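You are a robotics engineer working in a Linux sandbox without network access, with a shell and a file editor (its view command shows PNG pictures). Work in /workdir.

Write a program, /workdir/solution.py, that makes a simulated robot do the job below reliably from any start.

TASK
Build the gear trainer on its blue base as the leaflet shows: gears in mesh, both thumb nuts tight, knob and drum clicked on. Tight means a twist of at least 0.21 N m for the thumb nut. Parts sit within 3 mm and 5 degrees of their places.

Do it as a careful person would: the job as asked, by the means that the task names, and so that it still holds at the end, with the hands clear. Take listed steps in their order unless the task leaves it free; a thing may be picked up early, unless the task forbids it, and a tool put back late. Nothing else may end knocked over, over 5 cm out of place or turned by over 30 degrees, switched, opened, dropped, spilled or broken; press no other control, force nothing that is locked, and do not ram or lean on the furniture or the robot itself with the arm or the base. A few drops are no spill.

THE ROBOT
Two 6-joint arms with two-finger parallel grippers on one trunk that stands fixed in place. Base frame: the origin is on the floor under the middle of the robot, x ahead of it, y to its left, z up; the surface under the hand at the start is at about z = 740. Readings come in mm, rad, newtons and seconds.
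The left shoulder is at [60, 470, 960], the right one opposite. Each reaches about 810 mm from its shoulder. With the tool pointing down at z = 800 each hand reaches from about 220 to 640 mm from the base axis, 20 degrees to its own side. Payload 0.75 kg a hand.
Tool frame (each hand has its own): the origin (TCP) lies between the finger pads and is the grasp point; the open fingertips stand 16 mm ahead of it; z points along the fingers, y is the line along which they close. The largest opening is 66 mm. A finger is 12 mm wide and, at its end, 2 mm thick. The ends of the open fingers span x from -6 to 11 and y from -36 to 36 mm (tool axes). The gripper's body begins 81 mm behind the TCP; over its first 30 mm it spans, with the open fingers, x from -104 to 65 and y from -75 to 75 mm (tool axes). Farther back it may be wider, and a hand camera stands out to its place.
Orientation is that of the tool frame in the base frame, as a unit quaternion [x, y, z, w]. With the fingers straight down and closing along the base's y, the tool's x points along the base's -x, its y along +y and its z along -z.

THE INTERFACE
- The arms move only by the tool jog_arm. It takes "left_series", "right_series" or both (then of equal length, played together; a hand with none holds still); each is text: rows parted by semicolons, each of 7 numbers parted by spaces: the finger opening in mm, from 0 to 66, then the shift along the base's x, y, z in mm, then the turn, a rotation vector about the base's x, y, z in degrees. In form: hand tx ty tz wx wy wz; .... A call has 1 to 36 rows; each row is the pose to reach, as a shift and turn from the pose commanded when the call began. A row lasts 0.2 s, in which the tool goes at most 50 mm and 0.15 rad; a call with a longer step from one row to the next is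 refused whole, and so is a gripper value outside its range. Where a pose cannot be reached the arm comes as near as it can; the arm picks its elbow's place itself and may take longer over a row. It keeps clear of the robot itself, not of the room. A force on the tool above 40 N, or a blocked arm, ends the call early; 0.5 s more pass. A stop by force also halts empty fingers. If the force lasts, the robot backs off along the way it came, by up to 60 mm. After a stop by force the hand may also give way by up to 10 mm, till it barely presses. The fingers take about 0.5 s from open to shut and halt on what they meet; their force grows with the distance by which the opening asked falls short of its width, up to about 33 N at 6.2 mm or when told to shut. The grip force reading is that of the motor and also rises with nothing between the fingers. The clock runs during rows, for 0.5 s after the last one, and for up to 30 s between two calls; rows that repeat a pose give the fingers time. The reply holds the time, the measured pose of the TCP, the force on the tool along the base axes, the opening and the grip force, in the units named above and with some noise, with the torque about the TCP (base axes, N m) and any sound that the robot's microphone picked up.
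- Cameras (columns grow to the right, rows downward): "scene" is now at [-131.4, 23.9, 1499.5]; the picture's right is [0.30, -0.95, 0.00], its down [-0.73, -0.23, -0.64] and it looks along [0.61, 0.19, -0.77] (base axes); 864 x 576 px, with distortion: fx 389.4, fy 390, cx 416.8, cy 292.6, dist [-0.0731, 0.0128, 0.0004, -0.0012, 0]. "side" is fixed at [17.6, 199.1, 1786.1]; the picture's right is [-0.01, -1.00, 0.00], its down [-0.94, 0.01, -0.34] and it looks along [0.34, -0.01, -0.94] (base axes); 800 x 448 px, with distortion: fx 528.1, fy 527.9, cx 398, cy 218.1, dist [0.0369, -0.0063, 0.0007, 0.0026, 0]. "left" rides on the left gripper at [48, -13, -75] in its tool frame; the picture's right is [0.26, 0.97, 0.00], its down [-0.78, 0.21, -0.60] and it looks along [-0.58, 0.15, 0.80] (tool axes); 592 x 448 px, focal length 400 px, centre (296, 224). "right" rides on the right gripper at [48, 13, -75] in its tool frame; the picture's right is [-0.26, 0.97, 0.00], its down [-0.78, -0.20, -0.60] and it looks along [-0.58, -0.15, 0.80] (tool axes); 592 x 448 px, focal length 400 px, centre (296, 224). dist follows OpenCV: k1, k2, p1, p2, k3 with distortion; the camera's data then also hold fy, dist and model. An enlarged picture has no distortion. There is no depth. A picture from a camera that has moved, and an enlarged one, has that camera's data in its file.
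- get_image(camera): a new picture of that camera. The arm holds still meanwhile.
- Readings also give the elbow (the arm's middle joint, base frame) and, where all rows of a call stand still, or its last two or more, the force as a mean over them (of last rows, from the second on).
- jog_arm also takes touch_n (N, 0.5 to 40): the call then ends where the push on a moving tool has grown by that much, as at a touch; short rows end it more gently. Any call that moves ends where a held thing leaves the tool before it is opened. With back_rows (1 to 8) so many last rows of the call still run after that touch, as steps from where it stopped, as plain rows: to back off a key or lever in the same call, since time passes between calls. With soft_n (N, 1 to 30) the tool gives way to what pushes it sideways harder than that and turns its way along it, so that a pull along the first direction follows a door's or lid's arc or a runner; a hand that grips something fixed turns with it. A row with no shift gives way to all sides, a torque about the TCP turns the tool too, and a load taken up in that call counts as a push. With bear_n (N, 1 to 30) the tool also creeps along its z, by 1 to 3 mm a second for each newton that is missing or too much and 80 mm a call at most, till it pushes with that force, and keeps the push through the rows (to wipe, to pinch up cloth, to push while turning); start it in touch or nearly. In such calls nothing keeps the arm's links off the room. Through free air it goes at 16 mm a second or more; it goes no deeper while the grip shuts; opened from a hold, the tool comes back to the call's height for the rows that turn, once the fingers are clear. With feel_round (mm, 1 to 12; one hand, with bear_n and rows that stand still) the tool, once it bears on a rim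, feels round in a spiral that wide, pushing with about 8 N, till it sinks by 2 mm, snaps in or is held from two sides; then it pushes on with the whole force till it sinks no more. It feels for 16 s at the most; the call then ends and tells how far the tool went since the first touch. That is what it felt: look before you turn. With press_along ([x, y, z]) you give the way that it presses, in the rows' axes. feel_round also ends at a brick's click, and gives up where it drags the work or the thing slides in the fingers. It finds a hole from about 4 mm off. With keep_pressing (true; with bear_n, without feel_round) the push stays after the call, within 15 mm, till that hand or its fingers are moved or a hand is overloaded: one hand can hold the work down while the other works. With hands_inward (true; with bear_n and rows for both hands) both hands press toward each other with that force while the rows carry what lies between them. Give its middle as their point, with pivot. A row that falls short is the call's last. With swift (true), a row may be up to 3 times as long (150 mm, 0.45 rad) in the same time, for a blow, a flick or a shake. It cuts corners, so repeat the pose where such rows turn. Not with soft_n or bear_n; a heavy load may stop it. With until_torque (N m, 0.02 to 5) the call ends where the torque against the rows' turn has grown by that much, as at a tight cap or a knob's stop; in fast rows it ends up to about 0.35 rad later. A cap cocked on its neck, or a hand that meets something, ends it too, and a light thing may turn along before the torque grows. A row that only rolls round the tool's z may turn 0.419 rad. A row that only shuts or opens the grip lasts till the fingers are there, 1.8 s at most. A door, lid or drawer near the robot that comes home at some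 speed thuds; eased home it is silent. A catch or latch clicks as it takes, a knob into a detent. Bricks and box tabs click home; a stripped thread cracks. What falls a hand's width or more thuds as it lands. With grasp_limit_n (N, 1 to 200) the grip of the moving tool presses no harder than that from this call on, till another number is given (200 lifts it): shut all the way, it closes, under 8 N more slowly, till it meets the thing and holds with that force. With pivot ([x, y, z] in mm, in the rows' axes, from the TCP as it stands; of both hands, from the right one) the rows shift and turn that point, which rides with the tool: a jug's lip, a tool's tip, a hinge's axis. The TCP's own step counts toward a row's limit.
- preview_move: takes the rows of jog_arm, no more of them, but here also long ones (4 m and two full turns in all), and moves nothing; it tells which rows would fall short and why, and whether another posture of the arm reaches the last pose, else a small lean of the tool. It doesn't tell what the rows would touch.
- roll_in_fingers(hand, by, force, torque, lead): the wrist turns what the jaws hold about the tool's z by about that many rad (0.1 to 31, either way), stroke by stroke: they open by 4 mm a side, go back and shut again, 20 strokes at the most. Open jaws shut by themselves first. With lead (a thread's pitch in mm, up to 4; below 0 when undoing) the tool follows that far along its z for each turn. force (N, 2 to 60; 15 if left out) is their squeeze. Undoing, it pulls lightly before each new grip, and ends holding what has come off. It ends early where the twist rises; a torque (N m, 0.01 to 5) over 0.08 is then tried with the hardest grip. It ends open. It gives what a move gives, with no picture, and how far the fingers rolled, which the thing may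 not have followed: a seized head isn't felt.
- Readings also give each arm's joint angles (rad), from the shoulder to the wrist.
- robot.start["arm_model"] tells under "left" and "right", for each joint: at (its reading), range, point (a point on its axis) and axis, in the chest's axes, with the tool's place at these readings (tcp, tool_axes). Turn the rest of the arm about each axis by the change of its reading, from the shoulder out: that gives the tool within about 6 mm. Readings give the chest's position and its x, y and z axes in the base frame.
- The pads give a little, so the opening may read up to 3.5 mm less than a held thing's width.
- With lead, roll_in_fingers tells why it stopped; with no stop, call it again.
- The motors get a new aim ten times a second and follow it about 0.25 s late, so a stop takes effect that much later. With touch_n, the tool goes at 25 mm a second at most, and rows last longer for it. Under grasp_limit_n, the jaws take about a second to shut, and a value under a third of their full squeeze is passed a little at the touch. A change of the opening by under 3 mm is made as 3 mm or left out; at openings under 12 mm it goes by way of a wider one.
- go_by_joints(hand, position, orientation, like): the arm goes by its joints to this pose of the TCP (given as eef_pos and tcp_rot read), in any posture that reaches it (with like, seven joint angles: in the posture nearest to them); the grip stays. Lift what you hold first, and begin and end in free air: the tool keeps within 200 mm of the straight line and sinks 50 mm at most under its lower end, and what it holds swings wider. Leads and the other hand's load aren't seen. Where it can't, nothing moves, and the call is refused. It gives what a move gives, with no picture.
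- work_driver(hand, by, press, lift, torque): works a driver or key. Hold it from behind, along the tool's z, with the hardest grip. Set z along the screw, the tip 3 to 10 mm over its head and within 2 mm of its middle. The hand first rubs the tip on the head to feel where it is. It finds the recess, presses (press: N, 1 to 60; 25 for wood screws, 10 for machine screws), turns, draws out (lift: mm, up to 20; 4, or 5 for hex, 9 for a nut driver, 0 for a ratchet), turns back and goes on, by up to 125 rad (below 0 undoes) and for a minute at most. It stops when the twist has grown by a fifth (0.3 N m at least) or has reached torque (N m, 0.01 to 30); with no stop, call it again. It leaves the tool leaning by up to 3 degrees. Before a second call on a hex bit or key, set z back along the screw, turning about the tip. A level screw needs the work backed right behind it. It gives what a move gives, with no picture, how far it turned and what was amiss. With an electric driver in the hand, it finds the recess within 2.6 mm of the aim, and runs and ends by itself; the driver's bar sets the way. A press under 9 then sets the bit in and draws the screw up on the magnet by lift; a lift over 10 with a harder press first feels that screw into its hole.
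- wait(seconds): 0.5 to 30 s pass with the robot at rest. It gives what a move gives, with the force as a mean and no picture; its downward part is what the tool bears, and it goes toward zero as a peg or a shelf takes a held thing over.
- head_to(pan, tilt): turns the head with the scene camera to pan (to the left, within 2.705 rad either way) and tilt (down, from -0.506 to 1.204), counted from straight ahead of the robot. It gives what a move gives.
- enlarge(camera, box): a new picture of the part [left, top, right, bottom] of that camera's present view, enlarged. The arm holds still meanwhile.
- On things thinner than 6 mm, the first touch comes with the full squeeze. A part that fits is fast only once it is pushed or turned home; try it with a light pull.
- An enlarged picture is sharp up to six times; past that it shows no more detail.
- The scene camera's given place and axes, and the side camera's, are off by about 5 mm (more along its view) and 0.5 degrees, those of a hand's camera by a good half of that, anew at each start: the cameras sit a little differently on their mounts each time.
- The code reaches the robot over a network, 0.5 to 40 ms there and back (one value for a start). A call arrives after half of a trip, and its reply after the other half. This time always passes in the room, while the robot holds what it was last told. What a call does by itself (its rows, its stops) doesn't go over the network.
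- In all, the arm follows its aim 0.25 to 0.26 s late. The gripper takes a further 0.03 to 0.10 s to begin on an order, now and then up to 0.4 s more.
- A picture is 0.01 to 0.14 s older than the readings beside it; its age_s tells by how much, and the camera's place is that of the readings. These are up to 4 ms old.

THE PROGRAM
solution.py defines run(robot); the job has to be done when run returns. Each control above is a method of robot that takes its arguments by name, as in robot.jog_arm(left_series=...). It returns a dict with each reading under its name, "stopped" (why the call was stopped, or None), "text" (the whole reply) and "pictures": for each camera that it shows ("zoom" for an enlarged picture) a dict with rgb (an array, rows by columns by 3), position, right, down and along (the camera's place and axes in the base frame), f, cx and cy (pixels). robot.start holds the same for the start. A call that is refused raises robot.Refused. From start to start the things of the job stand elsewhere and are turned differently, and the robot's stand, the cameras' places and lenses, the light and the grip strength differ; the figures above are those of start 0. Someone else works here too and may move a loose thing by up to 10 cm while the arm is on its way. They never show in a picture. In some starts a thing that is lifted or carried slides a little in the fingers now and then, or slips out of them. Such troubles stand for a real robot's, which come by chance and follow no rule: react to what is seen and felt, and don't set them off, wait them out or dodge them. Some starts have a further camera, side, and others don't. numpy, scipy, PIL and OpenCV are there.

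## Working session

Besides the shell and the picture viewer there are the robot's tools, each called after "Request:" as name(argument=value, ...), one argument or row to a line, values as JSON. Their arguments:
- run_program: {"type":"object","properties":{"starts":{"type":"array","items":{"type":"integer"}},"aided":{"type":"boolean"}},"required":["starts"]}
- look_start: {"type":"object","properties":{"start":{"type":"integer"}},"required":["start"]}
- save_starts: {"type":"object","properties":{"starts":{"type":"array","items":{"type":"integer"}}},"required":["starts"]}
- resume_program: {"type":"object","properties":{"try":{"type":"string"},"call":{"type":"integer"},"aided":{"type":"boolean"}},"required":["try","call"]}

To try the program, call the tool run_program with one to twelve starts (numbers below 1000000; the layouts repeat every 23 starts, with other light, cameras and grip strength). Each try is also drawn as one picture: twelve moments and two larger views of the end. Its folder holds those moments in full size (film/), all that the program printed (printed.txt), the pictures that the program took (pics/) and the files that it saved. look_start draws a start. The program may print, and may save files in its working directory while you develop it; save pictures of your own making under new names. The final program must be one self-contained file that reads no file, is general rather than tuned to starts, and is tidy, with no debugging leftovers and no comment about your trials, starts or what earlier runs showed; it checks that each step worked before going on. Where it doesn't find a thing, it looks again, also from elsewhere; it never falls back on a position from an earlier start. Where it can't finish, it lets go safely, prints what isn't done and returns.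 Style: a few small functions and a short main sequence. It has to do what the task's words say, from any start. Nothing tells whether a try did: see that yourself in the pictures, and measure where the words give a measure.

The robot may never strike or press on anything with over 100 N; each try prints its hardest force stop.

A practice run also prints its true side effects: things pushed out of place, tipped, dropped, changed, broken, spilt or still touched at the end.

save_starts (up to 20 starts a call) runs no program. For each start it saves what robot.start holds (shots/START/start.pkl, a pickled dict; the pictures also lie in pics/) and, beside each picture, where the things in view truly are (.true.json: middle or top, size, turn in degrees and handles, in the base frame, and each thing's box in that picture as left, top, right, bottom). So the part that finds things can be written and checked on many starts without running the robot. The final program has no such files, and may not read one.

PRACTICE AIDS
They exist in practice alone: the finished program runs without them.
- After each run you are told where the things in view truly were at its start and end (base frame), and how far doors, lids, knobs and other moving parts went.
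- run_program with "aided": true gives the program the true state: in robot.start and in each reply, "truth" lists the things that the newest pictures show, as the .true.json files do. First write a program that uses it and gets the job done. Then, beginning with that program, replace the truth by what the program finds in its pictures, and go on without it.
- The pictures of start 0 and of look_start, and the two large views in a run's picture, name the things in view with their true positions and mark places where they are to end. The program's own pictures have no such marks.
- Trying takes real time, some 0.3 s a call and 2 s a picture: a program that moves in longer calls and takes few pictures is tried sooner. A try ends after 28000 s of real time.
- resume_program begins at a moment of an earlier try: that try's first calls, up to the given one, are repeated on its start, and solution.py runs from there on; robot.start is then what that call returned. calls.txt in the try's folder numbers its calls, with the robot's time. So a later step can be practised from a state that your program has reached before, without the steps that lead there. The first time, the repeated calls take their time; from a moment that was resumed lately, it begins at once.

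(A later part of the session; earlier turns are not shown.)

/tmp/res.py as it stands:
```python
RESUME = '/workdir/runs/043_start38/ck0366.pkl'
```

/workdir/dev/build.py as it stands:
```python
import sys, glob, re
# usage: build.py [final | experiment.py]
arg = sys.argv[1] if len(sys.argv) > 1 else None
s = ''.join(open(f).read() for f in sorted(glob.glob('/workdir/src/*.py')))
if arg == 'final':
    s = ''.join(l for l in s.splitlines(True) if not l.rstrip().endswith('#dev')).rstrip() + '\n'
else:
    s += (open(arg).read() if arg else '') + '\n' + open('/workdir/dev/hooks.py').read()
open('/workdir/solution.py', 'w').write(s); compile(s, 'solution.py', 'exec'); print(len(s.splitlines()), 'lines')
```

Request:
run_program(
  starts=[226,227,228,229,230,231,232,233,234,235,236,237],
)

```text
start 226: the program ran to its end; ended at 1460 s after 685 calls; force stops 0; side effects: none; picture: runs/053_start226/film.png
truly, at the start (base frame, mm): brass bush middle [693.0, 276.0, 748.0], turned 89.0 degrees; brass bush middle [378.0, 275.0, 748.0], turned 59.0 degrees; brass bush middle [345.0, 210.0, 748.0], turned 51.0 degrees; brass bush middle [301.0, 288.0, 748.0], turned 164.0 degrees; brass bush middle [346.0, 87.0, 748.0], turned 71.0 degrees; brass bush middle [326.0, 425.0, 748.0], turned 82.0 degrees; red gear shaft middle [358.0, 341.0, 782.0], turned -14.0 degrees; white gear shaft middle [466.0, 245.0, 776.0], turned -20.0 degrees; green gear shaft middle [603.0, 195.0, 782.0], turned -32.0 degrees; bearing bridge middle [336.0, -82.0, 745.0], turned -44.0 degrees; spacer pillar middle [580.0, -155.0, 762.0], turned 50.0 degrees; spacer pillar middle [567.0, -20.0, 762.0], turned 96.0 degrees; thumb nut middle [297.0, -222.0, 747.0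], turned -97.0 degrees; thumb nut middle [477.0, -212.0, 747.0], turned 102.0 degrees; hand knob middle [388.0, -249.0, 748.0], turned 114.0 degrees; output drum middle [558.0, 30.0, 748.0], turned 83.0 degrees
truly, at the end (base frame, mm): brass bush middle [447.0, 12.0, 811.0], turned 28.0 degrees; brass bush middle [447.0, 12.0, 757.0], turned -6.0 degrees; brass bush middle [447.0, 108.0, 757.0], turned 52.0 degrees; brass bush middle [447.0, 60.0, 811.0], turned 79.0 degrees; brass bush middle [447.0, 60.0, 757.0], turned 77.0 degrees; brass bush middle [447.0, 108.0, 811.0], turned 66.0 degrees; red gear shaft middle [447.0, 108.0, 792.0], turned -35.0 degrees; white gear shaft middle [448.0, 60.0, 786.0], turned -31.0 degrees; green gear shaft middle [447.0, 12.0, 792.0], turned -55.0 degrees; bearing bridge middle [447.0, 60.0, 806.0], turned -90.0 degrees; spacer pillar middle [447.0, -44.0, 780.0], turned 64.0 degrees; spacer pillar middle [447.0, 164.0, 780.0], turned 22.0 degrees; thumb nut middle [447.0, 164.0, 818.0], turned -50.0 degrees; thumb nut middle [447.0, -44.0, 818.0], turned 114.0 degrees; hand knob middle [447.0, 108.0, 831.0], turned -67.0 degrees; output drum middle [447.0, 12.0, 831.0], turned 79.0 degrees
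Trying again: the thumb nut isn't fast

start 227: the program ran to its end; ended at 1849 s after 824 calls; force stops 0; side effects: gt bush on the floor; picture: runs/053_start227/film.png
truly, at the start (base frame, mm): brass bush middle [555.0, 124.0, 748.0], turned -25.0 degrees; brass bush middle [437.0, 29.0, 748.0], turned -93.0 degrees; brass bush middle [412.0, 219.0, 748.0], turned -117.0 degrees; brass bush middle [313.0, 187.0, 748.0], turned 51.0 degrees; brass bush middle [417.0, -62.0, 748.0], turned -15.0 degrees; brass bush middle [561.0, -15.0, 748.0], turned -83.0 degrees; red gear shaft middle [401.0, 282.0, 782.0], turned 98.0 degrees; white gear shaft middle [574.0, 196.0, 772.0], turned -176.0 degrees; green gear shaft middle [353.0, 375.0, 782.0], turned 71.0 degrees; bearing bridge middle [352.0, -52.0, 745.0], turned -92.0 degrees; spacer pillar middle [535.0, -126.0, 762.0], turned -147.0 degrees; spacer pillar middle [449.0, -243.0, 762.0], turned -160.0 degrees; thumb nut middle [540.0, -182.0, 747.0], turned -131.0 degrees; thumb nut middle [415.0, -155.0, 747.0], turned -133.0 degrees; hand knob middle [405.0, -391.0, 748.0], turned 123.0 degrees; output drum middle [505.0, -302.0, 748.0], turned 33.0 degrees
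truly, at the end (base frame, mm): brass bush middle [497.0, 58.0, 811.0], turned -36.0 degrees; brass bush middle [497.0, 10.0, 757.0], turned -126.0 degrees; brass bush middle [497.0, 58.0, 757.0], turned 176.0 degrees; brass bush middle [234.0, 450.0, 11.0], turned -6.0 degrees; brass bush middle [497.0, -38.0, 757.0], turned -50.0 degrees; brass bush middle [497.0, 10.0, 811.0], turned 32.0 degrees; red gear shaft middle [497.0, 58.0, 792.0], turned 54.0 degrees; white gear shaft middle [497.0, 10.0, 786.0], turned -178.0 degrees; green gear shaft middle [497.0, -38.0, 792.0], turned 142.0 degrees; bearing bridge middle [497.0, 10.0, 806.0], turned -90.0 degrees; spacer pillar middle [497.0, -94.0, 780.0], turned -122.0 degrees; spacer pillar middle [497.0, 113.0, 780.0], turned -106.0 degrees; thumb nut middle [540.0, -182.0, 747.0], turned -131.0 degrees; thumb nut middle [415.0, -155.0, 747.0], turned -133.0 degrees; hand knob middle [405.0, -391.0, 748.0], turned 123.0 degrees; output drum middle [505.0, -302.0, 748.0], turned 33.0 degrees
Trying again: the green gear isn't where it was
Trying again: the bush slipped out of the fingers
Trying again: no bush is to be found
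Trying again: no bush is to be found
Trying again: no bush is to be found
Trying again: no bush is to be found
Trying again: no bush is to be found
Trying again: no bush is to be found
Trying again: no bush is to be found
Trying again: no bush is to be found
Trying again: no bush is to be found
Trying again: no bush is to be found
Trying again: no bush is to be found
Not finished, as no bush is to be found. Still to do: bush, thumb nut, thumb nut, knob, drum

start 228: the program ran to its end; ended at 1567 s after 719 calls; force stops 0; side effects: none; picture: runs/053_start228/film.png
truly, at the start (base frame, mm): brass bush middle [606.0, 172.0, 748.0], turned 155.0 degrees; brass bush middle [415.0, 302.0, 748.0], turned -92.0 degrees; brass bush middle [642.0, 52.0, 748.0], turned -139.0 degrees; brass bush middle [658.0, 247.0, 748.0], turned 7.0 degrees; brass bush middle [341.0, 230.0, 748.0], turned 140.0 degrees; brass bush middle [578.0, -23.0, 748.0], turned -160.0 degrees; red gear shaft middle [415.0, 236.0, 782.0], turned -45.0 degrees; white gear shaft middle [416.0, 79.0, 772.0], turned -92.0 degrees; green gear shaft middle [703.0, 324.0, 782.0], turned -130.0 degrees; bearing bridge middle [346.0, 47.0, 745.0], turned -79.0 degrees; spacer pillar middle [696.0, -290.0, 762.0], turned -117.0 degrees; spacer pillar middle [533.0, -244.0, 762.0], turned -172.0 degrees; thumb nut middle [349.0, -263.0, 747.0], turned -154.0 degrees; thumb nut middle [418.0, -229.0, 747.0], turned -135.0 degrees; hand knob middle [618.0, -128.0, 748.0], turned -127.0 degrees; output drum middle [622.0, -308.0, 748.0], turned 39.0 degrees
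truly, at the end (base frame, mm): brass bush middle [497.0, 10.0, 757.0], turned 135.0 degrees; brass bush middle [497.0, 58.0, 757.0], turned -42.0 degrees; brass bush middle [497.0, -38.0, 811.0], turned -162.0 degrees; brass bush middle [497.0, 10.0, 811.0], turned -17.0 degrees; brass bush middle [497.0, 58.0, 811.0], turned -100.0 degrees; red gear shaft middle [497.0, 58.0, 792.0], turned -68.0 degrees; white gear shaft middle [497.0, 10.0, 786.0], turned 21.0 degrees; green gear shaft middle [497.0, -38.0, 792.0], turned -173.0 degrees; bearing bridge middle [497.0, 10.0, 806.0], turned -90.0 degrees; spacer pillar middle [497.0, -94.0, 780.0], turned -117.0 degrees; spacer pillar middle [497.0, 114.0, 780.0], turned -112.0 degrees; thumb nut middle [497.0, 114.0, 818.0], turned 66.0 degrees; thumb nut middle [497.0, -94.0, 818.0], turned -137.0 degrees; hand knob middle [497.0, 58.0, 831.0], turned -117.0 degrees; output drum middle [497.0, -38.0, 831.0], turned 69.0 degrees; red lead middle [359.0, -590.0, 743.0]

start 229: the program ran to its end; ended at 1616 s after 729 calls; force stops 0; side effects: none; picture: runs/053_start229/film.png
truly, at the start (base frame, mm): brass bush middle [350.0, 284.0, 748.0], turned 14.0 degrees; brass bush middle [308.0, 174.0, 748.0], turned -76.0 degrees; brass bush middle [287.0, 249.0, 748.0], turned 47.0 degrees; brass bush middle [363.0, 122.0, 748.0], turned 66.0 degrees; brass bush middle [597.0, 107.0, 748.0], turned -83.0 degrees; brass bush middle [573.0, 15.0, 748.0], turned -62.0 degrees; red gear shaft middle [430.0, 122.0, 782.0], turned -33.0 degrees; white gear shaft middle [649.0, 249.0, 772.0], turned -62.0 degrees; green gear shaft middle [459.0, 346.0, 782.0], turned 147.0 degrees;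 bearing bridge middle [334.0, -67.0, 745.0], turned -69.0 degrees; spacer pillar middle [584.0, -199.0, 762.0], turned 99.0 degrees; spacer pillar middle [387.0, -270.0, 762.0], turned 30.0 degrees; thumb nut middle [359.0, -319.0, 747.0], turned -56.0 degrees; thumb nut middle [497.0, -346.0, 747.0], turned 134.0 degrees; hand knob middle [379.0, -407.0, 748.0], turned 180.0 degrees; output drum middle [598.0, -309.0, 748.0], turned -52.0 degrees
truly, at the end (base frame, mm): brass bush middle [497.0, -38.0, 757.0], turned -164.0 degrees; brass bush middle [497.0, 58.0, 757.0], turned 29.0 degrees; brass bush middle [497.0, 10.0, 811.0], turned -173.0 degrees; brass bush middle [497.0, 10.0, 757.0], turned 110.0 degrees; brass bush middle [497.0, -38.0, 811.0], turned -89.0 degrees; brass bush middle [497.0, 58.0, 811.0], turned 79.0 degrees; red gear shaft middle [497.0, 58.0, 792.0], turned -31.0 degrees; white gear shaft middle [497.0, 10.0, 786.0], turned -54.0 degrees; green gear shaft middle [497.0, -38.0, 792.0], turned -110.0 degrees; bearing bridge middle [497.0, 10.0, 806.0], turned 90.0 degrees; spacer pillar middle [497.0, -94.0, 780.0], turned 114.0 degrees; spacer pillar middle [497.0, 114.0, 780.0], turned 65.0 degrees; thumb nut middle [497.0, 114.0, 818.0], turned -180.0 degrees; thumb nut middle [497.0, -94.0, 818.0], turned 147.0 degrees; hand knob middle [497.0, 58.0, 831.0], turned 70.0 degrees; output drum middle [497.0, -38.0, 831.0], turned -30.0 degrees
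Trying again: the green gear isn't where it was

start 230: the program ran to its end; ended at 1309 s after 582 calls; force stops 0; side effects: none; picture: runs/053_start230/film.png
truly, at the start (base frame, mm): brass bush middle [346.0, 116.0, 748.0], turned -64.0 degrees; brass bush middle [357.0, 585.0, 748.0], turned 105.0 degrees; brass bush middle [257.0, 364.0, 748.0], turned -83.0 degrees; brass bush middle [583.0, 382.0, 748.0], turned 131.0 degrees; brass bush middle [362.0, 168.0, 748.0], turned 103.0 degrees; brass bush middle [714.0, 482.0, 748.0], turned -30.0 degrees; red gear shaft middle [290.0, 456.0, 782.0], turned -151.0 degrees; white gear shaft middle [336.0, 300.0, 776.0], turned 109.0 degrees; green gear shaft middle [473.0, 373.0, 782.0], turned -105.0 degrees; bearing bridge middle [579.0, 159.0, 745.0], turned -98.0 degrees; spacer pillar middle [484.0, -102.0, 762.0], turned -17.0 degrees; spacer pillar middle [424.0, -59.0, 762.0], turned 155.0 degrees; thumb nut middle [285.0, -9.0, 747.0], turned -87.0 degrees; thumb nut middle [575.0, -24.0, 747.0], turned -147.0 degrees; hand knob middle [300.0, -184.0, 748.0], turned 111.0 degrees; output drum middle [431.0, -128.0, 748.0], turned 168.0 degrees
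truly, at the end (base frame, mm): brass bush middle [447.0, 208.0, 757.0], turned -50.0 degrees; brass bush middle [447.0, 160.0, 811.0], turned 49.0 degrees; brass bush middle [447.0, 208.0, 811.0], turned -89.0 degrees; brass bush middle [447.0, 160.0, 757.0], turned 96.0 degrees; brass bush middle [447.0, 112.0, 757.0], turned 107.0 degrees; brass bush middle [447.0, 112.0, 811.0], turned -138.0 degrees; red gear shaft middle [447.0, 208.0, 792.0], turned -157.0 degrees; white gear shaft middle [447.0, 160.0, 786.0], turned 93.0 degrees; green gear shaft middle [447.0, 112.0, 792.0], turned -145.0 degrees; bearing bridge middle [447.0, 160.0, 806.0], turned -90.0 degrees; spacer pillar middle [447.0, 56.0, 780.0], turned -27.0 degrees; spacer pillar middle [447.0, 264.0, 780.0], turned 104.0 degrees; thumb nut middle [447.0, 264.0, 818.0], turned -44.0 degrees; thumb nut middle [447.0, 56.0, 818.0], turned -135.0 degrees; hand knob middle [447.0, 208.0, 831.0], turned 61.0 degrees; output drum middle [447.0, 112.0, 831.0], turned -98.0 degrees

start 231: the program ran to its end; ended at 1497 s after 697 calls; force stops 0; side effects: none; picture: runs/053_start231/film.png
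truly, at the start (base frame, mm): brass bush middle [239.0, 271.0, 748.0], turned -106.0 degrees; brass bush middle [401.0, 433.0, 748.0], turned -141.0 degrees; brass bush middle [569.0, 236.0, 748.0], turned 49.0 degrees; brass bush middle [604.0, 365.0, 748.0], turned -137.0 degrees; brass bush middle [358.0, 253.0, 748.0], turned 134.0 degrees; brass bush middle [283.0, 417.0, 748.0], turned -121.0 degrees; red gear shaft middle [315.0, 160.0, 756.0], turned -49.0 degrees; white gear shaft middle [314.0, 336.0, 776.0], turned 71.0 degrees; green gear shaft middle [573.0, 140.0, 782.0], turned 31.0 degrees; bearing bridge middle [259.0, 18.0, 745.0], turned 98.0 degrees; spacer pillar middle [608.0, 17.0, 762.0], turned -61.0 degrees; spacer pillar middle [371.0, -353.0, 762.0], turned -176.0 degrees; thumb nut middle [253.0, -292.0, 747.0], turned -144.0 degrees; thumb nut middle [539.0, 34.0, 747.0], turned 7.0 degrees; hand knob middle [436.0, -265.0, 748.0], turned -120.0 degrees; output drum middle [652.0, -110.0, 748.0], turned 38.0 degrees
truly, at the end (base frame, mm): brass bush middle [447.0, 12.0, 811.0], turned -26.0 degrees; brass bush middle [447.0, 108.0, 757.0], turned -175.0 degrees; brass bush middle [447.0, 12.0, 757.0], turned 17.0 degrees; brass bush middle [447.0, 60.0, 757.0], turned -170.0 degrees; brass bush middle [448.0, 60.0, 811.0], turned 157.0 degrees; brass bush middle [447.0, 108.0, 811.0], turned -85.0 degrees; red gear shaft middle [447.0, 108.0, 792.0], turned -71.0 degrees; white gear shaft middle [447.0, 60.0, 786.0], turned 79.0 degrees; green gear shaft middle [447.0, 12.0, 792.0], turned 7.0 degrees; bearing bridge middle [448.0, 60.0, 806.0], turned 90.0 degrees; spacer pillar middle [447.0, 164.0, 780.0], turned -146.0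 degrees; spacer pillar middle [447.0, -44.0, 780.0], turned 169.0 degrees; thumb nut middle [447.0, -44.0, 818.0], turned 129.0 degrees; thumb nut middle [447.0, 164.0, 818.0], turned -53.0 degrees; hand knob middle [447.0, 108.0, 831.0], turned 140.0 degrees; output drum middle [447.0, 12.0, 831.0], turned 83.0 degrees

start 232: the program ran to its end; ended at 1510 s after 690 calls; force stops 0; side effects: none; picture: runs/053_start232/film.png
truly, at the start (base frame, mm): brass bush middle [416.0, 200.0, 748.0], turned -61.0 degrees; brass bush middle [257.0, 417.0, 748.0], turned 90.0 degrees; brass bush middle [484.0, 241.0, 748.0], turned 59.0 degrees; brass bush middle [286.0, 270.0, 748.0], turned 35.0 degrees; brass bush middle [540.0, 44.0, 748.0], turned 55.0 degrees; brass bush middle [358.0, -38.0, 748.0], turned -80.0 degrees; red gear shaft middle [683.0, 296.0, 782.0], turned -129.0 degrees; white gear shaft middle [585.0, 180.0, 776.0], turned 15.0 degrees; green gear shaft middle [491.0, 439.0, 782.0], turned -29.0 degrees; bearing bridge middle [295.0, 116.0, 745.0], turned -64.0 degrees; spacer pillar middle [556.0, -68.0, 762.0], turned 38.0 degrees; spacer pillar middle [506.0, -55.0, 762.0], turned -76.0 degrees; thumb nut middle [300.0, -265.0, 747.0], turned 47.0 degrees; thumb nut middle [463.0, -103.0, 747.0], turned -4.0 degrees; hand knob middle [297.0, -104.0, 748.0], turned 37.0 degrees; output drum middle [450.0, -242.0, 748.0], turned 8.0 degrees
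truly, at the end (base frame, mm): brass bush middle [447.0, 108.0, 757.0], turned -69.0 degrees; brass bush middle [447.0, 108.0, 811.0], turned 124.0 degrees; brass bush middle [447.0, 60.0, 757.0], turned 43.0 degrees; brass bush middle [447.0, 60.0, 811.0], turned 108.0 degrees; brass bush middle [447.0, 12.0, 811.0], turned 62.0 degrees; brass bush middle [447.0, 12.0, 757.0], turned -68.0 degrees; red gear shaft middle [447.0, 108.0, 792.0], turned -146.0 degrees; white gear shaft middle [448.0, 60.0, 786.0], turned 0.0 degrees; green gear shaft middle [447.0, 12.0, 792.0], turned -91.0 degrees; bearing bridge middle [447.0, 60.0, 806.0], turned -90.0 degrees; spacer pillar middle [447.0, -44.0, 780.0], turned 48.0 degrees; spacer pillar middle [448.0, 164.0, 780.0], turned -23.0 degrees; thumb nut middle [447.0, 164.0, 818.0], turned 98.0 degrees; thumb nut middle [447.0, -44.0, 818.0], turned -21.0 degrees; hand knob middle [447.0, 108.0, 831.0], turned 62.0 degrees; output drum middle [447.0, 12.0, 831.0], turned 64.0 degrees
Trying again: the bush isn't where it was

start 233: the program ran to its end; ended at 1453 s after 677 calls; force stops 0; side effects: none; picture: runs/053_start233/film.png
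truly, at the start (base frame, mm): brass bush middle [271.0, 302.0, 748.0], turned -65.0 degrees; brass bush middle [305.0, 433.0, 748.0], turned -118.0 degrees; brass bush middle [231.0, 50.0, 748.0], turned -100.0 degrees; brass bush middle [617.0, 256.0, 748.0], turned 46.0 degrees; brass bush middle [295.0, 360.0, 748.0], turned -35.0 degrees; brass bush middle [556.0, 186.0, 748.0], turned -20.0 degrees; red gear shaft middle [384.0, 244.0, 782.0], turned 178.0 degrees; white gear shaft middle [576.0, 112.0, 776.0], turned 106.0 degrees; green gear shaft middle [483.0, 442.0, 782.0], turned -164.0 degrees; bearing bridge middle [580.0, -72.0, 745.0], turned -87.0 degrees; spacer pillar middle [505.0, -327.0, 762.0], turned -176.0 degrees; spacer pillar middle [546.0, -223.0, 762.0], turned -84.0 degrees; thumb nut middle [336.0, -142.0, 747.0], turned 73.0 degrees; thumb nut middle [284.0, 147.0, 747.0], turned -143.0 degrees; hand knob middle [349.0, -265.0, 748.0], turned 22.0 degrees; output drum middle [463.0, -203.0, 748.0], turned -76.0 degrees
truly, at the end (base frame, mm): brass bush middle [447.0, 108.0, 757.0], turned -69.0 degrees; brass bush middle [447.0, 12.0, 811.0], turned -79.0 degrees; brass bush middle [447.0, 60.0, 811.0], turned -15.0 degrees; brass bush middle [447.0, 12.0, 757.0], turned 20.0 degrees; brass bush middle [448.0, 108.0, 811.0], turned -67.0 degrees; brass bush middle [447.0, 60.0, 757.0], turned -40.0 degrees; red gear shaft middle [447.0, 108.0, 792.0], turned 171.0 degrees; white gear shaft middle [447.0, 60.0, 786.0], turned 93.0 degrees; green gear shaft middle [447.0, 12.0, 792.0], turned 125.0 degrees; bearing bridge middle [447.0, 60.0, 806.0], turned -90.0 degrees; spacer pillar middle [447.0, 164.0, 780.0], turned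 -106.0 degrees; spacer pillar middle [447.0, -44.0, 780.0], turned -64.0 degrees; thumb nut middle [447.0, -44.0, 818.0], turned 93.0 degrees; thumb nut middle [447.0, 164.0, 818.0], turned -136.0 degrees; hand knob middle [447.0, 108.0, 831.0], turned -123.0 degrees; output drum middle [447.0, 12.0, 831.0], turned -36.0 degrees

start 234: the program ran to its end; ended at 1569 s after 707 calls; force stops 0; side effects: none; picture: runs/053_start234/film.png
truly, at the start (base frame, mm): brass bush middle [357.0, -13.0, 748.0], turned -100.0 degrees; brass bush middle [376.0, 122.0, 748.0], turned 128.0 degrees; brass bush middle [535.0, -51.0, 748.0], turned -79.0 degrees; brass bush middle [261.0, 256.0, 748.0], turned -16.0 degrees; brass bush middle [528.0, -187.0, 748.0], turned -116.0 degrees; brass bush middle [352.0, -98.0, 748.0], turned 131.0 degrees; red gear shaft middle [536.0, 4.0, 756.0], turned -37.0 degrees; white gear shaft middle [616.0, 177.0, 772.0], turned -143.0 degrees; green gear shaft middle [446.0, 235.0, 770.0], turned -146.0 degrees; bearing bridge middle [253.0, -9.0, 745.0], turned 77.0 degrees; spacer pillar middle [364.0, -168.0, 762.0], turned -8.0 degrees; spacer pillar middle [541.0, -533.0, 762.0], turned 147.0 degrees; thumb nut middle [369.0, -346.0, 747.0], turned 55.0 degrees; thumb nut middle [359.0, -287.0, 747.0], turned -55.0 degrees; hand knob middle [595.0, -278.0, 748.0], turned 81.0 degrees; output drum middle [599.0, -194.0, 748.0], turned 115.0 degrees
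truly, at the end (base frame, mm): brass bush middle [447.0, -92.0, 757.0], turned -113.0 degrees; brass bush middle [447.0, -92.0, 811.0], turned 176.0 degrees; brass bush middle [447.0, -140.0, 811.0], turned -99.0 degrees; brass bush middle [447.0, -188.0, 811.0], turned -61.0 degrees; brass bush middle [447.0, -188.0, 757.0], turned -114.0 degrees; red gear shaft middle [447.0, -92.0, 792.0], turned 130.0 degrees; white gear shaft middle [447.0, -140.0, 786.0], turned 174.0 degrees; green gear shaft middle [447.0, -188.0, 792.0], turned -158.0 degrees; bearing bridge middle [447.0, -140.0, 806.0], turned 90.0 degrees; spacer pillar middle [447.0, -244.0, 780.0], turned -21.0 degrees; spacer pillar middle [447.0, -36.0, 780.0], turned -158.0 degrees; thumb nut middle [447.0, -244.0, 818.0], turned 73.0 degrees; thumb nut middle [447.0, -36.0, 818.0], turned -101.0 degrees; hand knob middle [447.0, -92.0, 831.0], turned 107.0 degrees; output drum middle [447.0, -188.0, 831.0], turned 120.0 degrees; red plug middle [410.0, -717.0, 747.0], turned -90.0 degrees

start 235: the program ran to its end; ended at 1529 s after 720 calls; force stops 0; side effects: none; picture: runs/053_start235/film.png
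truly, at the start (base frame, mm): brass bush middle [384.0, 199.0, 748.0], turned -17.0 degrees; brass bush middle [604.0, 167.0, 748.0], turned 60.0 degrees; brass bush middle [440.0, 222.0, 748.0], turned -38.0 degrees; brass bush middle [314.0, 235.0, 748.0], turned -53.0 degrees; brass bush middle [650.0, 405.0, 748.0], turned 109.0 degrees; brass bush middle [337.0, -157.0, 748.0], turned 12.0 degrees; red gear shaft middle [557.0, 101.0, 782.0], turned -49.0 degrees; white gear shaft middle [434.0, 32.0, 776.0], turned 65.0 degrees; green gear shaft middle [494.0, 393.0, 782.0], turned -42.0 degrees; bearing bridge middle [352.0, 11.0, 745.0], turned -89.0 degrees; spacer pillar middle [407.0, -244.0, 762.0], turned 37.0 degrees; spacer pillar middle [438.0, -355.0, 762.0], turned -64.0 degrees; thumb nut middle [416.0, -111.0, 747.0], turned 94.0 degrees; thumb nut middle [486.0, -252.0, 747.0], turned 98.0 degrees; hand knob middle [592.0, -276.0, 748.0], turned 157.0 degrees; output drum middle [640.0, -148.0, 748.0], turned -25.0 degrees
truly, at the end (base frame, mm): brass bush middle [497.0, 58.0, 811.0], turned -63.0 degrees; brass bush middle [497.0, 10.0, 811.0], turned 45.0 degrees; brass bush middle [497.0, 58.0, 757.0], turned 5.0 degrees; brass bush middle [497.0, -38.0, 811.0], turned 149.0 degrees; brass bush middle [497.0, 10.0, 757.0], turned 69.0 degrees; brass bush middle [497.0, -38.0, 757.0], turned 65.0 degrees; red gear shaft middle [497.0, 58.0, 793.0], turned -57.0 degrees; white gear shaft middle [498.0, 10.0, 786.0], turned 70.0 degrees; green gear shaft middle [497.0, -38.0, 792.0], turned 137.0 degrees; bearing bridge middle [497.0, 9.0, 806.0], turned -90.0 degrees; spacer pillar middle [497.0, -94.0, 780.0], turned 62.0 degrees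; spacer pillar middle [497.0, 114.0, 780.0], turned 7.0 degrees; thumb nut middle [497.0, 114.0, 818.0], turned 171.0 degrees; thumb nut middle [497.0, -94.0, 818.0], turned 107.0 degrees; hand knob middle [497.0, 58.0, 831.0], turned 131.0 degrees; output drum middle [497.0, -38.0, 831.0], turned 10.0 degrees
Trying again: the bush isn't where it was

start 236: the program ran to its end; ended at 1419 s after 646 calls; force stops 0; side effects: none; picture: runs/053_start236/film.png
truly, at the start (base frame, mm): brass bush middle [368.0, 270.0, 748.0], turned -99.0 degrees; brass bush middle [271.0, 107.0, 748.0], turned 130.0 degrees; brass bush middle [563.0, 445.0, 748.0], turned -49.0 degrees; brass bush middle [506.0, 229.0, 748.0], turned -101.0 degrees; brass bush middle [249.0, 242.0, 748.0], turned -180.0 degrees; brass bush middle [261.0, -31.0, 748.0], turned 152.0 degrees; red gear shaft middle [374.0, 392.0, 782.0], turned -86.0 degrees; white gear shaft middle [574.0, 103.0, 776.0], turned 43.0 degrees; green gear shaft middle [586.0, 198.0, 782.0], turned -93.0 degrees; bearing bridge middle [341.0, -74.0, 745.0], turned 80.0 degrees; spacer pillar middle [356.0, -249.0, 762.0], turned -76.0 degrees; spacer pillar middle [447.0, -214.0, 762.0], turned -96.0 degrees; thumb nut middle [555.0, -142.0, 747.0], turned -5.0 degrees; thumb nut middle [607.0, -212.0, 747.0], turned 3.0 degrees; hand knob middle [503.0, -222.0, 748.0], turned 38.0 degrees; output drum middle [480.0, -150.0, 748.0], turned -180.0 degrees
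truly, at the end (base frame, mm): brass bush middle [447.0, 108.0, 811.0], turned -108.0 degrees; brass bush middle [447.0, 60.0, 757.0], turned 140.0 degrees; brass bush middle [447.0, 108.0, 757.0], turned -87.0 degrees; brass bush middle [447.0, 12.0, 757.0], turned -122.0 degrees; brass bush middle [447.0, 12.0, 811.0], turned -110.0 degrees; brass bush middle [447.0, 60.0, 811.0], turned -149.0 degrees; red gear shaft middle [447.0, 108.0, 792.0], turned -113.0 degrees; white gear shaft middle [446.0, 60.0, 786.0], turned 30.0 degrees; green gear shaft middle [447.0, 12.0, 792.0], turned -124.0 degrees; bearing bridge middle [447.0, 60.0, 806.0], turned 90.0 degrees; spacer pillar middle [447.0, -45.0, 780.0], turned -80.0 degrees; spacer pillar middle [447.0, 164.0, 780.0], turned -47.0 degrees; thumb nut middle [447.0, 164.0, 818.0], turned 52.0 degrees; thumb nut middle [447.0, -44.0, 818.0], turned 32.0 degrees; hand knob middle [447.0, 108.0, 831.0], turned -7.0 degrees; output drum middle [447.0, 12.0, 831.0], turned -165.0 degrees

start 237: the program ran to its end; ended at 786 s after 375 calls; force stops 0; side effects: none; picture: runs/053_start237/film.png
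truly, at the start (base frame, mm): brass bush middle [474.0, 187.0, 748.0], turned 130.0 degrees; brass bush middle [335.0, 289.0, 748.0], turned -106.0 degrees; brass bush middle [643.0, 113.0, 748.0], turned 129.0 degrees; brass bush middle [452.0, 411.0, 748.0], turned 57.0 degrees; brass bush middle [710.0, 336.0, 748.0], turned 174.0 degrees; brass bush middle [332.0, 379.0, 748.0], turned 29.0 degrees; red gear shaft middle [577.0, 95.0, 782.0], turned -50.0 degrees; white gear shaft middle [378.0, 161.0, 776.0], turned 65.0 degrees; green gear shaft middle [457.0, 269.0, 782.0], turned 93.0 degrees; bearing bridge middle [339.0, -22.0, 745.0], turned -121.0 degrees; spacer pillar middle [633.0, 21.0, 762.0], turned -173.0 degrees; spacer pillar middle [408.0, -409.0, 762.0], turned 154.0 degrees; thumb nut middle [421.0, -330.0, 747.0], turned -20.0 degrees; thumb nut middle [473.0, -315.0, 747.0], turned -17.0 degrees; hand knob middle [623.0, -145.0, 748.0], turned -31.0 degrees; output drum middle [561.0, -321.0, 748.0], turned 23.0 degrees
truly, at the end (base frame, mm): brass bush middle [497.0, 10.0, 757.0], turned 89.0 degrees; brass bush middle [497.0, 10.0, 811.0], turned 89.0 degrees; brass bush middle [656.0, 13.0, 748.0], turned 128.0 degrees; brass bush middle [497.0, 58.0, 757.0], turned 117.0 degrees; brass bush middle [497.0, 58.0, 811.0], turned 164.0 degrees; brass bush middle [497.0, -38.0, 757.0], turned -162.0 degrees; red gear shaft middle [497.0, 58.0, 792.0], turned -60.0 degrees; white gear shaft middle [497.0, 10.0, 786.0], turned 91.0 degrees; green gear shaft middle [497.0, -39.0, 792.0], turned -74.0 degrees; bearing bridge middle [497.0, 10.0, 806.0], turned -90.0 degrees; spacer pillar middle [497.0, -94.0, 780.0], turned 47.0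 degrees; spacer pillar middle [497.0, 114.0, 780.0], turned -130.0 degrees; thumb nut middle [421.0, -330.0, 747.0], turned -20.0 degrees; thumb nut middle [473.0, -315.0, 747.0], turned -17.0 degrees; hand knob middle [623.0, -145.0, 748.0], turned -31.0 degrees; output drum middle [561.0, -321.0, 748.0], turned 23.0 degrees
Trying again: the bush isn't where it was
Trying again: no hand can bring the bush to its place
Trying again: no hand can bring the bush to its place
Trying again: no hand can bring the bush to its place
Trying again: no hand can bring the bush to its place
Trying again: no hand can bring the bush to its place
Trying again: no hand can bring the bush to its place
Trying again: no hand can bring the bush to its place
Trying again: no hand can bring the bush to its place
Trying again: no hand can bring the bush to its place
Trying again: no hand can bring the bush to its place
Not finished, as no hand can bring the bush to its place. Still to do: bush, thumb nut, thumb nut, knob, drum
```

View /workdir/runs/053_start227/film.png

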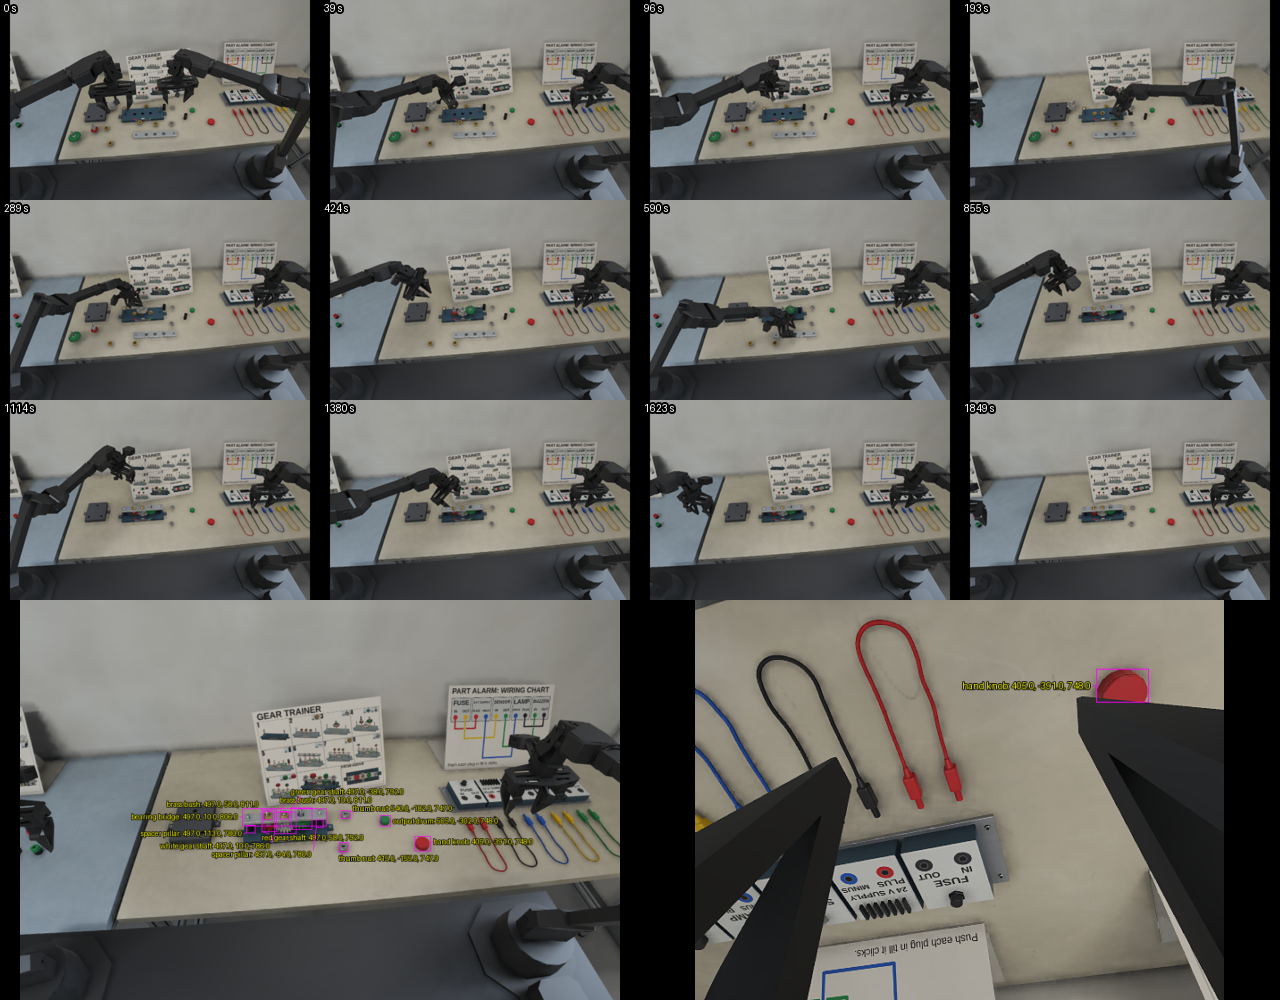

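View /workdir/runs/053_start237/film.png

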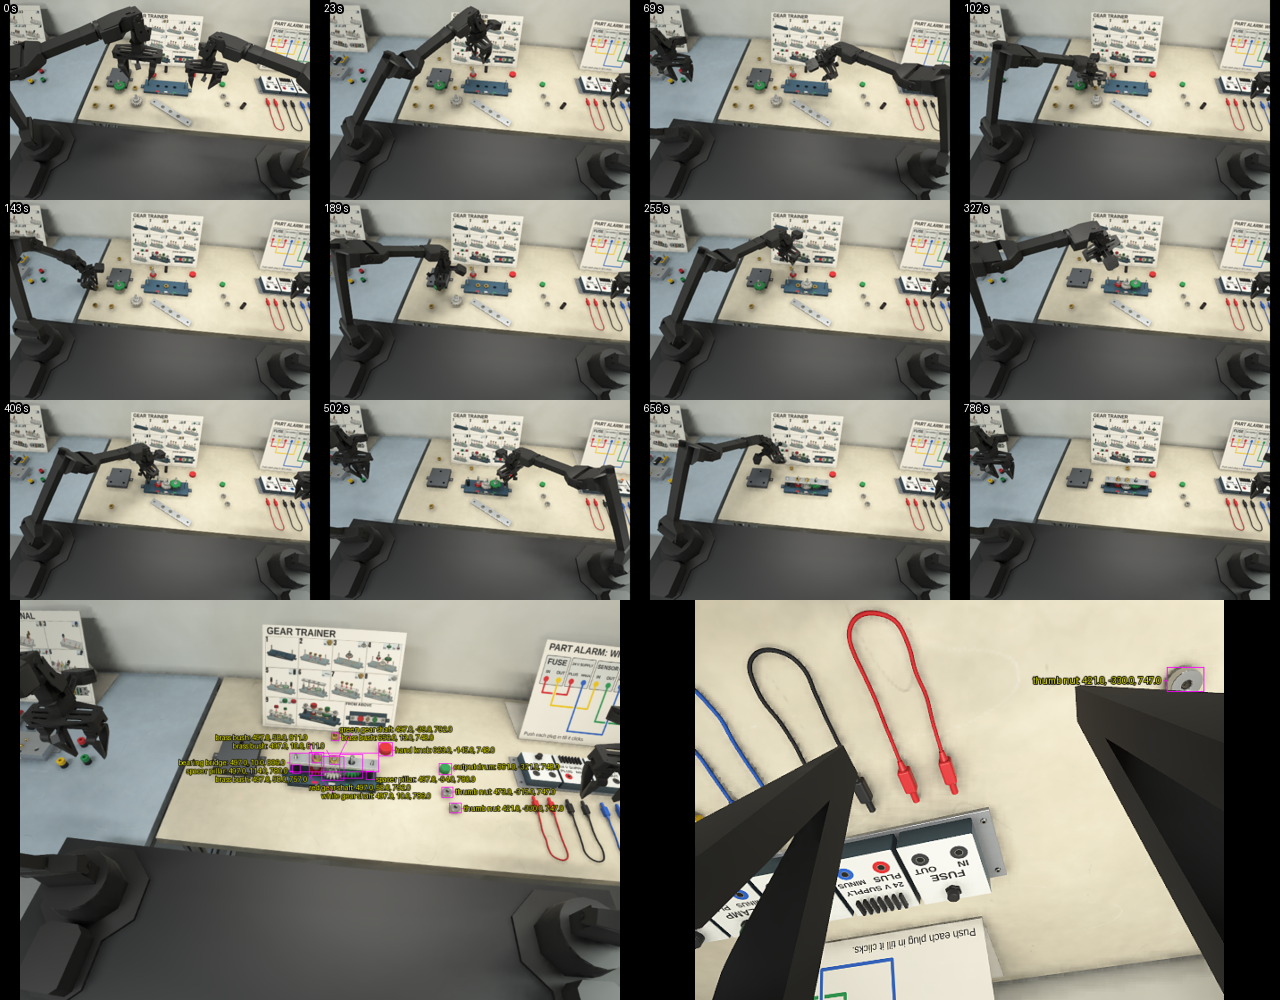

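```bash
cd /workdir; ls runs/053_start227 runs/053_start227/pics | head -30; cat exp/midway.py; cat dev/res.sh
```

```text
runs/053_start227:
calls.txt
film
film.png
pics
printed.txt
solution.py

runs/053_start227/pics:
000_left.json
000_left.png
000_right.json
000_right.png
000_scene.json
000_scene.png
000_side.json
000_side.png
004_scene.json
004_scene.png
005_zoom.json
005_zoom.png
006_zoom.json
006_zoom.png
007_zoom.json
007_zoom.png
008_zoom.json
008_zoom.png
009_zoom.json
009_zoom.png
010_zoom.json

def run(robot):
    bench, steps = Bench(robot, [Arm(robot, hand) for hand in HANDS]), leaflet_steps()
    for arm in bench.arms:
        arm.move(raised(arm.tool, 60), 20); arm.move(parked(arm), 28)
    bench.find_fixtures()
    bench.done, todo = steps[:DONE], steps[DONE:STOP]
    for step in bench.done:
        step.fitted = step.part(bench); bench.things.append(step.fitted)
    bench.survey()
    for arm in bench.arms:
        calibrate(bench, arm)
    bench.recentre()
    if any(map(bench.missing, PARTS)):
        look_round(bench)
    for t in bench.loose(): note('THING', t.shape.name, t.heart, t.tilt)
    try: build(bench, todo)
    except Failed as e: print('GAVE UP', e)
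    withdraw(bench)

_blobs = blobs
def blobs(view, colour, known=()):
    found = list(_blobs(view, colour, known))
    if colour == "blue":
        found += [((a[0] + b[0]) / 2, a[1], 60) for k, a in enumerate(found) for b in found[:k] if norm(a[0] - b[0]) < 80]
    return found
#!/bin/bash
# res.sh RUN CALL : build a solution that resumes from that checkpoint
echo "RESUME = '/workdir/runs/$1/ck$(printf %04d $2).pkl'" > /tmp/res.py; ls /workdir/runs/$1/ck$(printf %04d $2).pkl && python /workdir/dev/build.py /tmp/res.py
```

```bash
cd /workdir && awk '$2>660 && $2<860' runs/053_start227/calls.txt | tr '\n' ';' | cut -c1-3000; echo; cat dev/pm.py; cat runs/053_start227/printed.txt | head -5; ls runs/053_start227/film
```

```text
300 662.4 s jog_arm;301 664.9 s jog_arm;302 665.0 s enlarge;303 665.0 s enlarge;304 665.1 s enlarge;305 665.1 s enlarge;306 665.2 s enlarge;307 665.3 s enlarge;308 670.7 s jog_arm;309 672.8 s jog_arm;310 672.8 s get_image;311 678.1 s jog_arm;312 680.2 s jog_arm;313 685.2 s jog_arm;314 687.3 s jog_arm;315 687.3 s get_image;316 692.6 s jog_arm;317 694.7 s jog_arm;318 699.7 s jog_arm;319 701.4 s jog_arm;320 701.4 s get_image;321 705.1 s jog_arm;322 705.2 s get_image;323 709.3 s jog_arm;324 709.3 s get_image;325 713.0 s jog_arm;326 713.0 s get_image;327 717.1 s jog_arm;328 717.2 s get_image;329 720.9 s jog_arm;330 720.9 s get_image;331 724.7 s jog_arm;332 729.7 s jog_arm;333 730.4 s jog_arm;334 730.4 s get_image;335 736.6 s jog_arm;336 736.6 s get_image;337 740.8 s jog_arm;338 740.8 s get_image;339 744.5 s jog_arm;340 744.5 s get_image;341 763.3 s jog_arm;342 768.6 s jog_arm;343 771.4 s jog_arm;344 771.4 s get_image;345 774.9 s jog_arm;346 774.9 s get_image;347 776.4 s jog_arm;348 777.9 s jog_arm;349 779.0 s jog_arm;350 780.4 s jog_arm;351 785.4 s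 jog_arm;352 788.6 s jog_arm;353 788.6 s get_image;354 790.3 s jog_arm;355 790.3 s get_image;356 791.8 s jog_arm;357 793.4 s jog_arm;358 795.3 s jog_arm;359 797.0 s jog_arm;360 798.2 s jog_arm;361 799.5 s jog_arm;362 801.3 s jog_arm;363 801.3 s get_image;364 807.9 s jog_arm;365 812.8 s jog_arm;366 817.7 s jog_arm;367 818.4 s jog_arm;368 818.5 s get_image;369 821.8 s jog_arm;370 821.8 s get_image;371 823.2 s jog_arm;372 824.8 s jog_arm;373 825.9 s jog_arm;374 827.0 s jog_arm;375 828.2 s jog_arm;376 829.5 s jog_arm;377 834.0 s jog_arm;378 834.0 s get_image;379 835.7 s jog_arm;380 835.7 s get_image;381 837.3 s jog_arm;382 838.8 s jog_arm;383 840.3 s jog_arm;384 842.1 s jog_arm;385 843.8 s jog_arm;386 844.9 s jog_arm;387 846.7 s jog_arm;388 848.4 s jog_arm;389 848.4 s get_image;390 855.0 s jog_arm;

import sys,cv2,glob; sys.path.insert(0,'/workdir/dev'); from mont import mont
# pm.py RUN n n n ... -> /tmp/a.png  (raw pictures)
d=glob.glob(f'/workdir/runs/{sys.argv[1]}*')[0]; ns=sys.argv[2:]
ims=[cv2.imread(glob.glob(f'{d}/pics/{int(n):03d}_*.png')[0])[...,::-1] for n in ns]
ims=[cv2.resize(i,None,fx=min(1,592/i.shape[1]),fy=min(1,592/i.shape[1]),interpolation=cv2.INTER_AREA) for i in ims]
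mont(ims,'/tmp/a.png',min(3,len(ns)) if len(ns)!=4 else 2,1.0 if len(ns)<=4 else 0.8,ns)
Trying again: the green gear isn't where it was
Trying again: the bush slipped out of the fingers
Trying again: no bush is to be found
Trying again: no bush is to be found
Trying again: no bush is to be found
00_0s.png
01_39s.png
02_96s.png
03_193s.png
04_289s.png
05_424s.png
06_590s.png
07_855s.png
08_1114s.png
09_1380s.png
10_1623s.png
11_1849s.png
```

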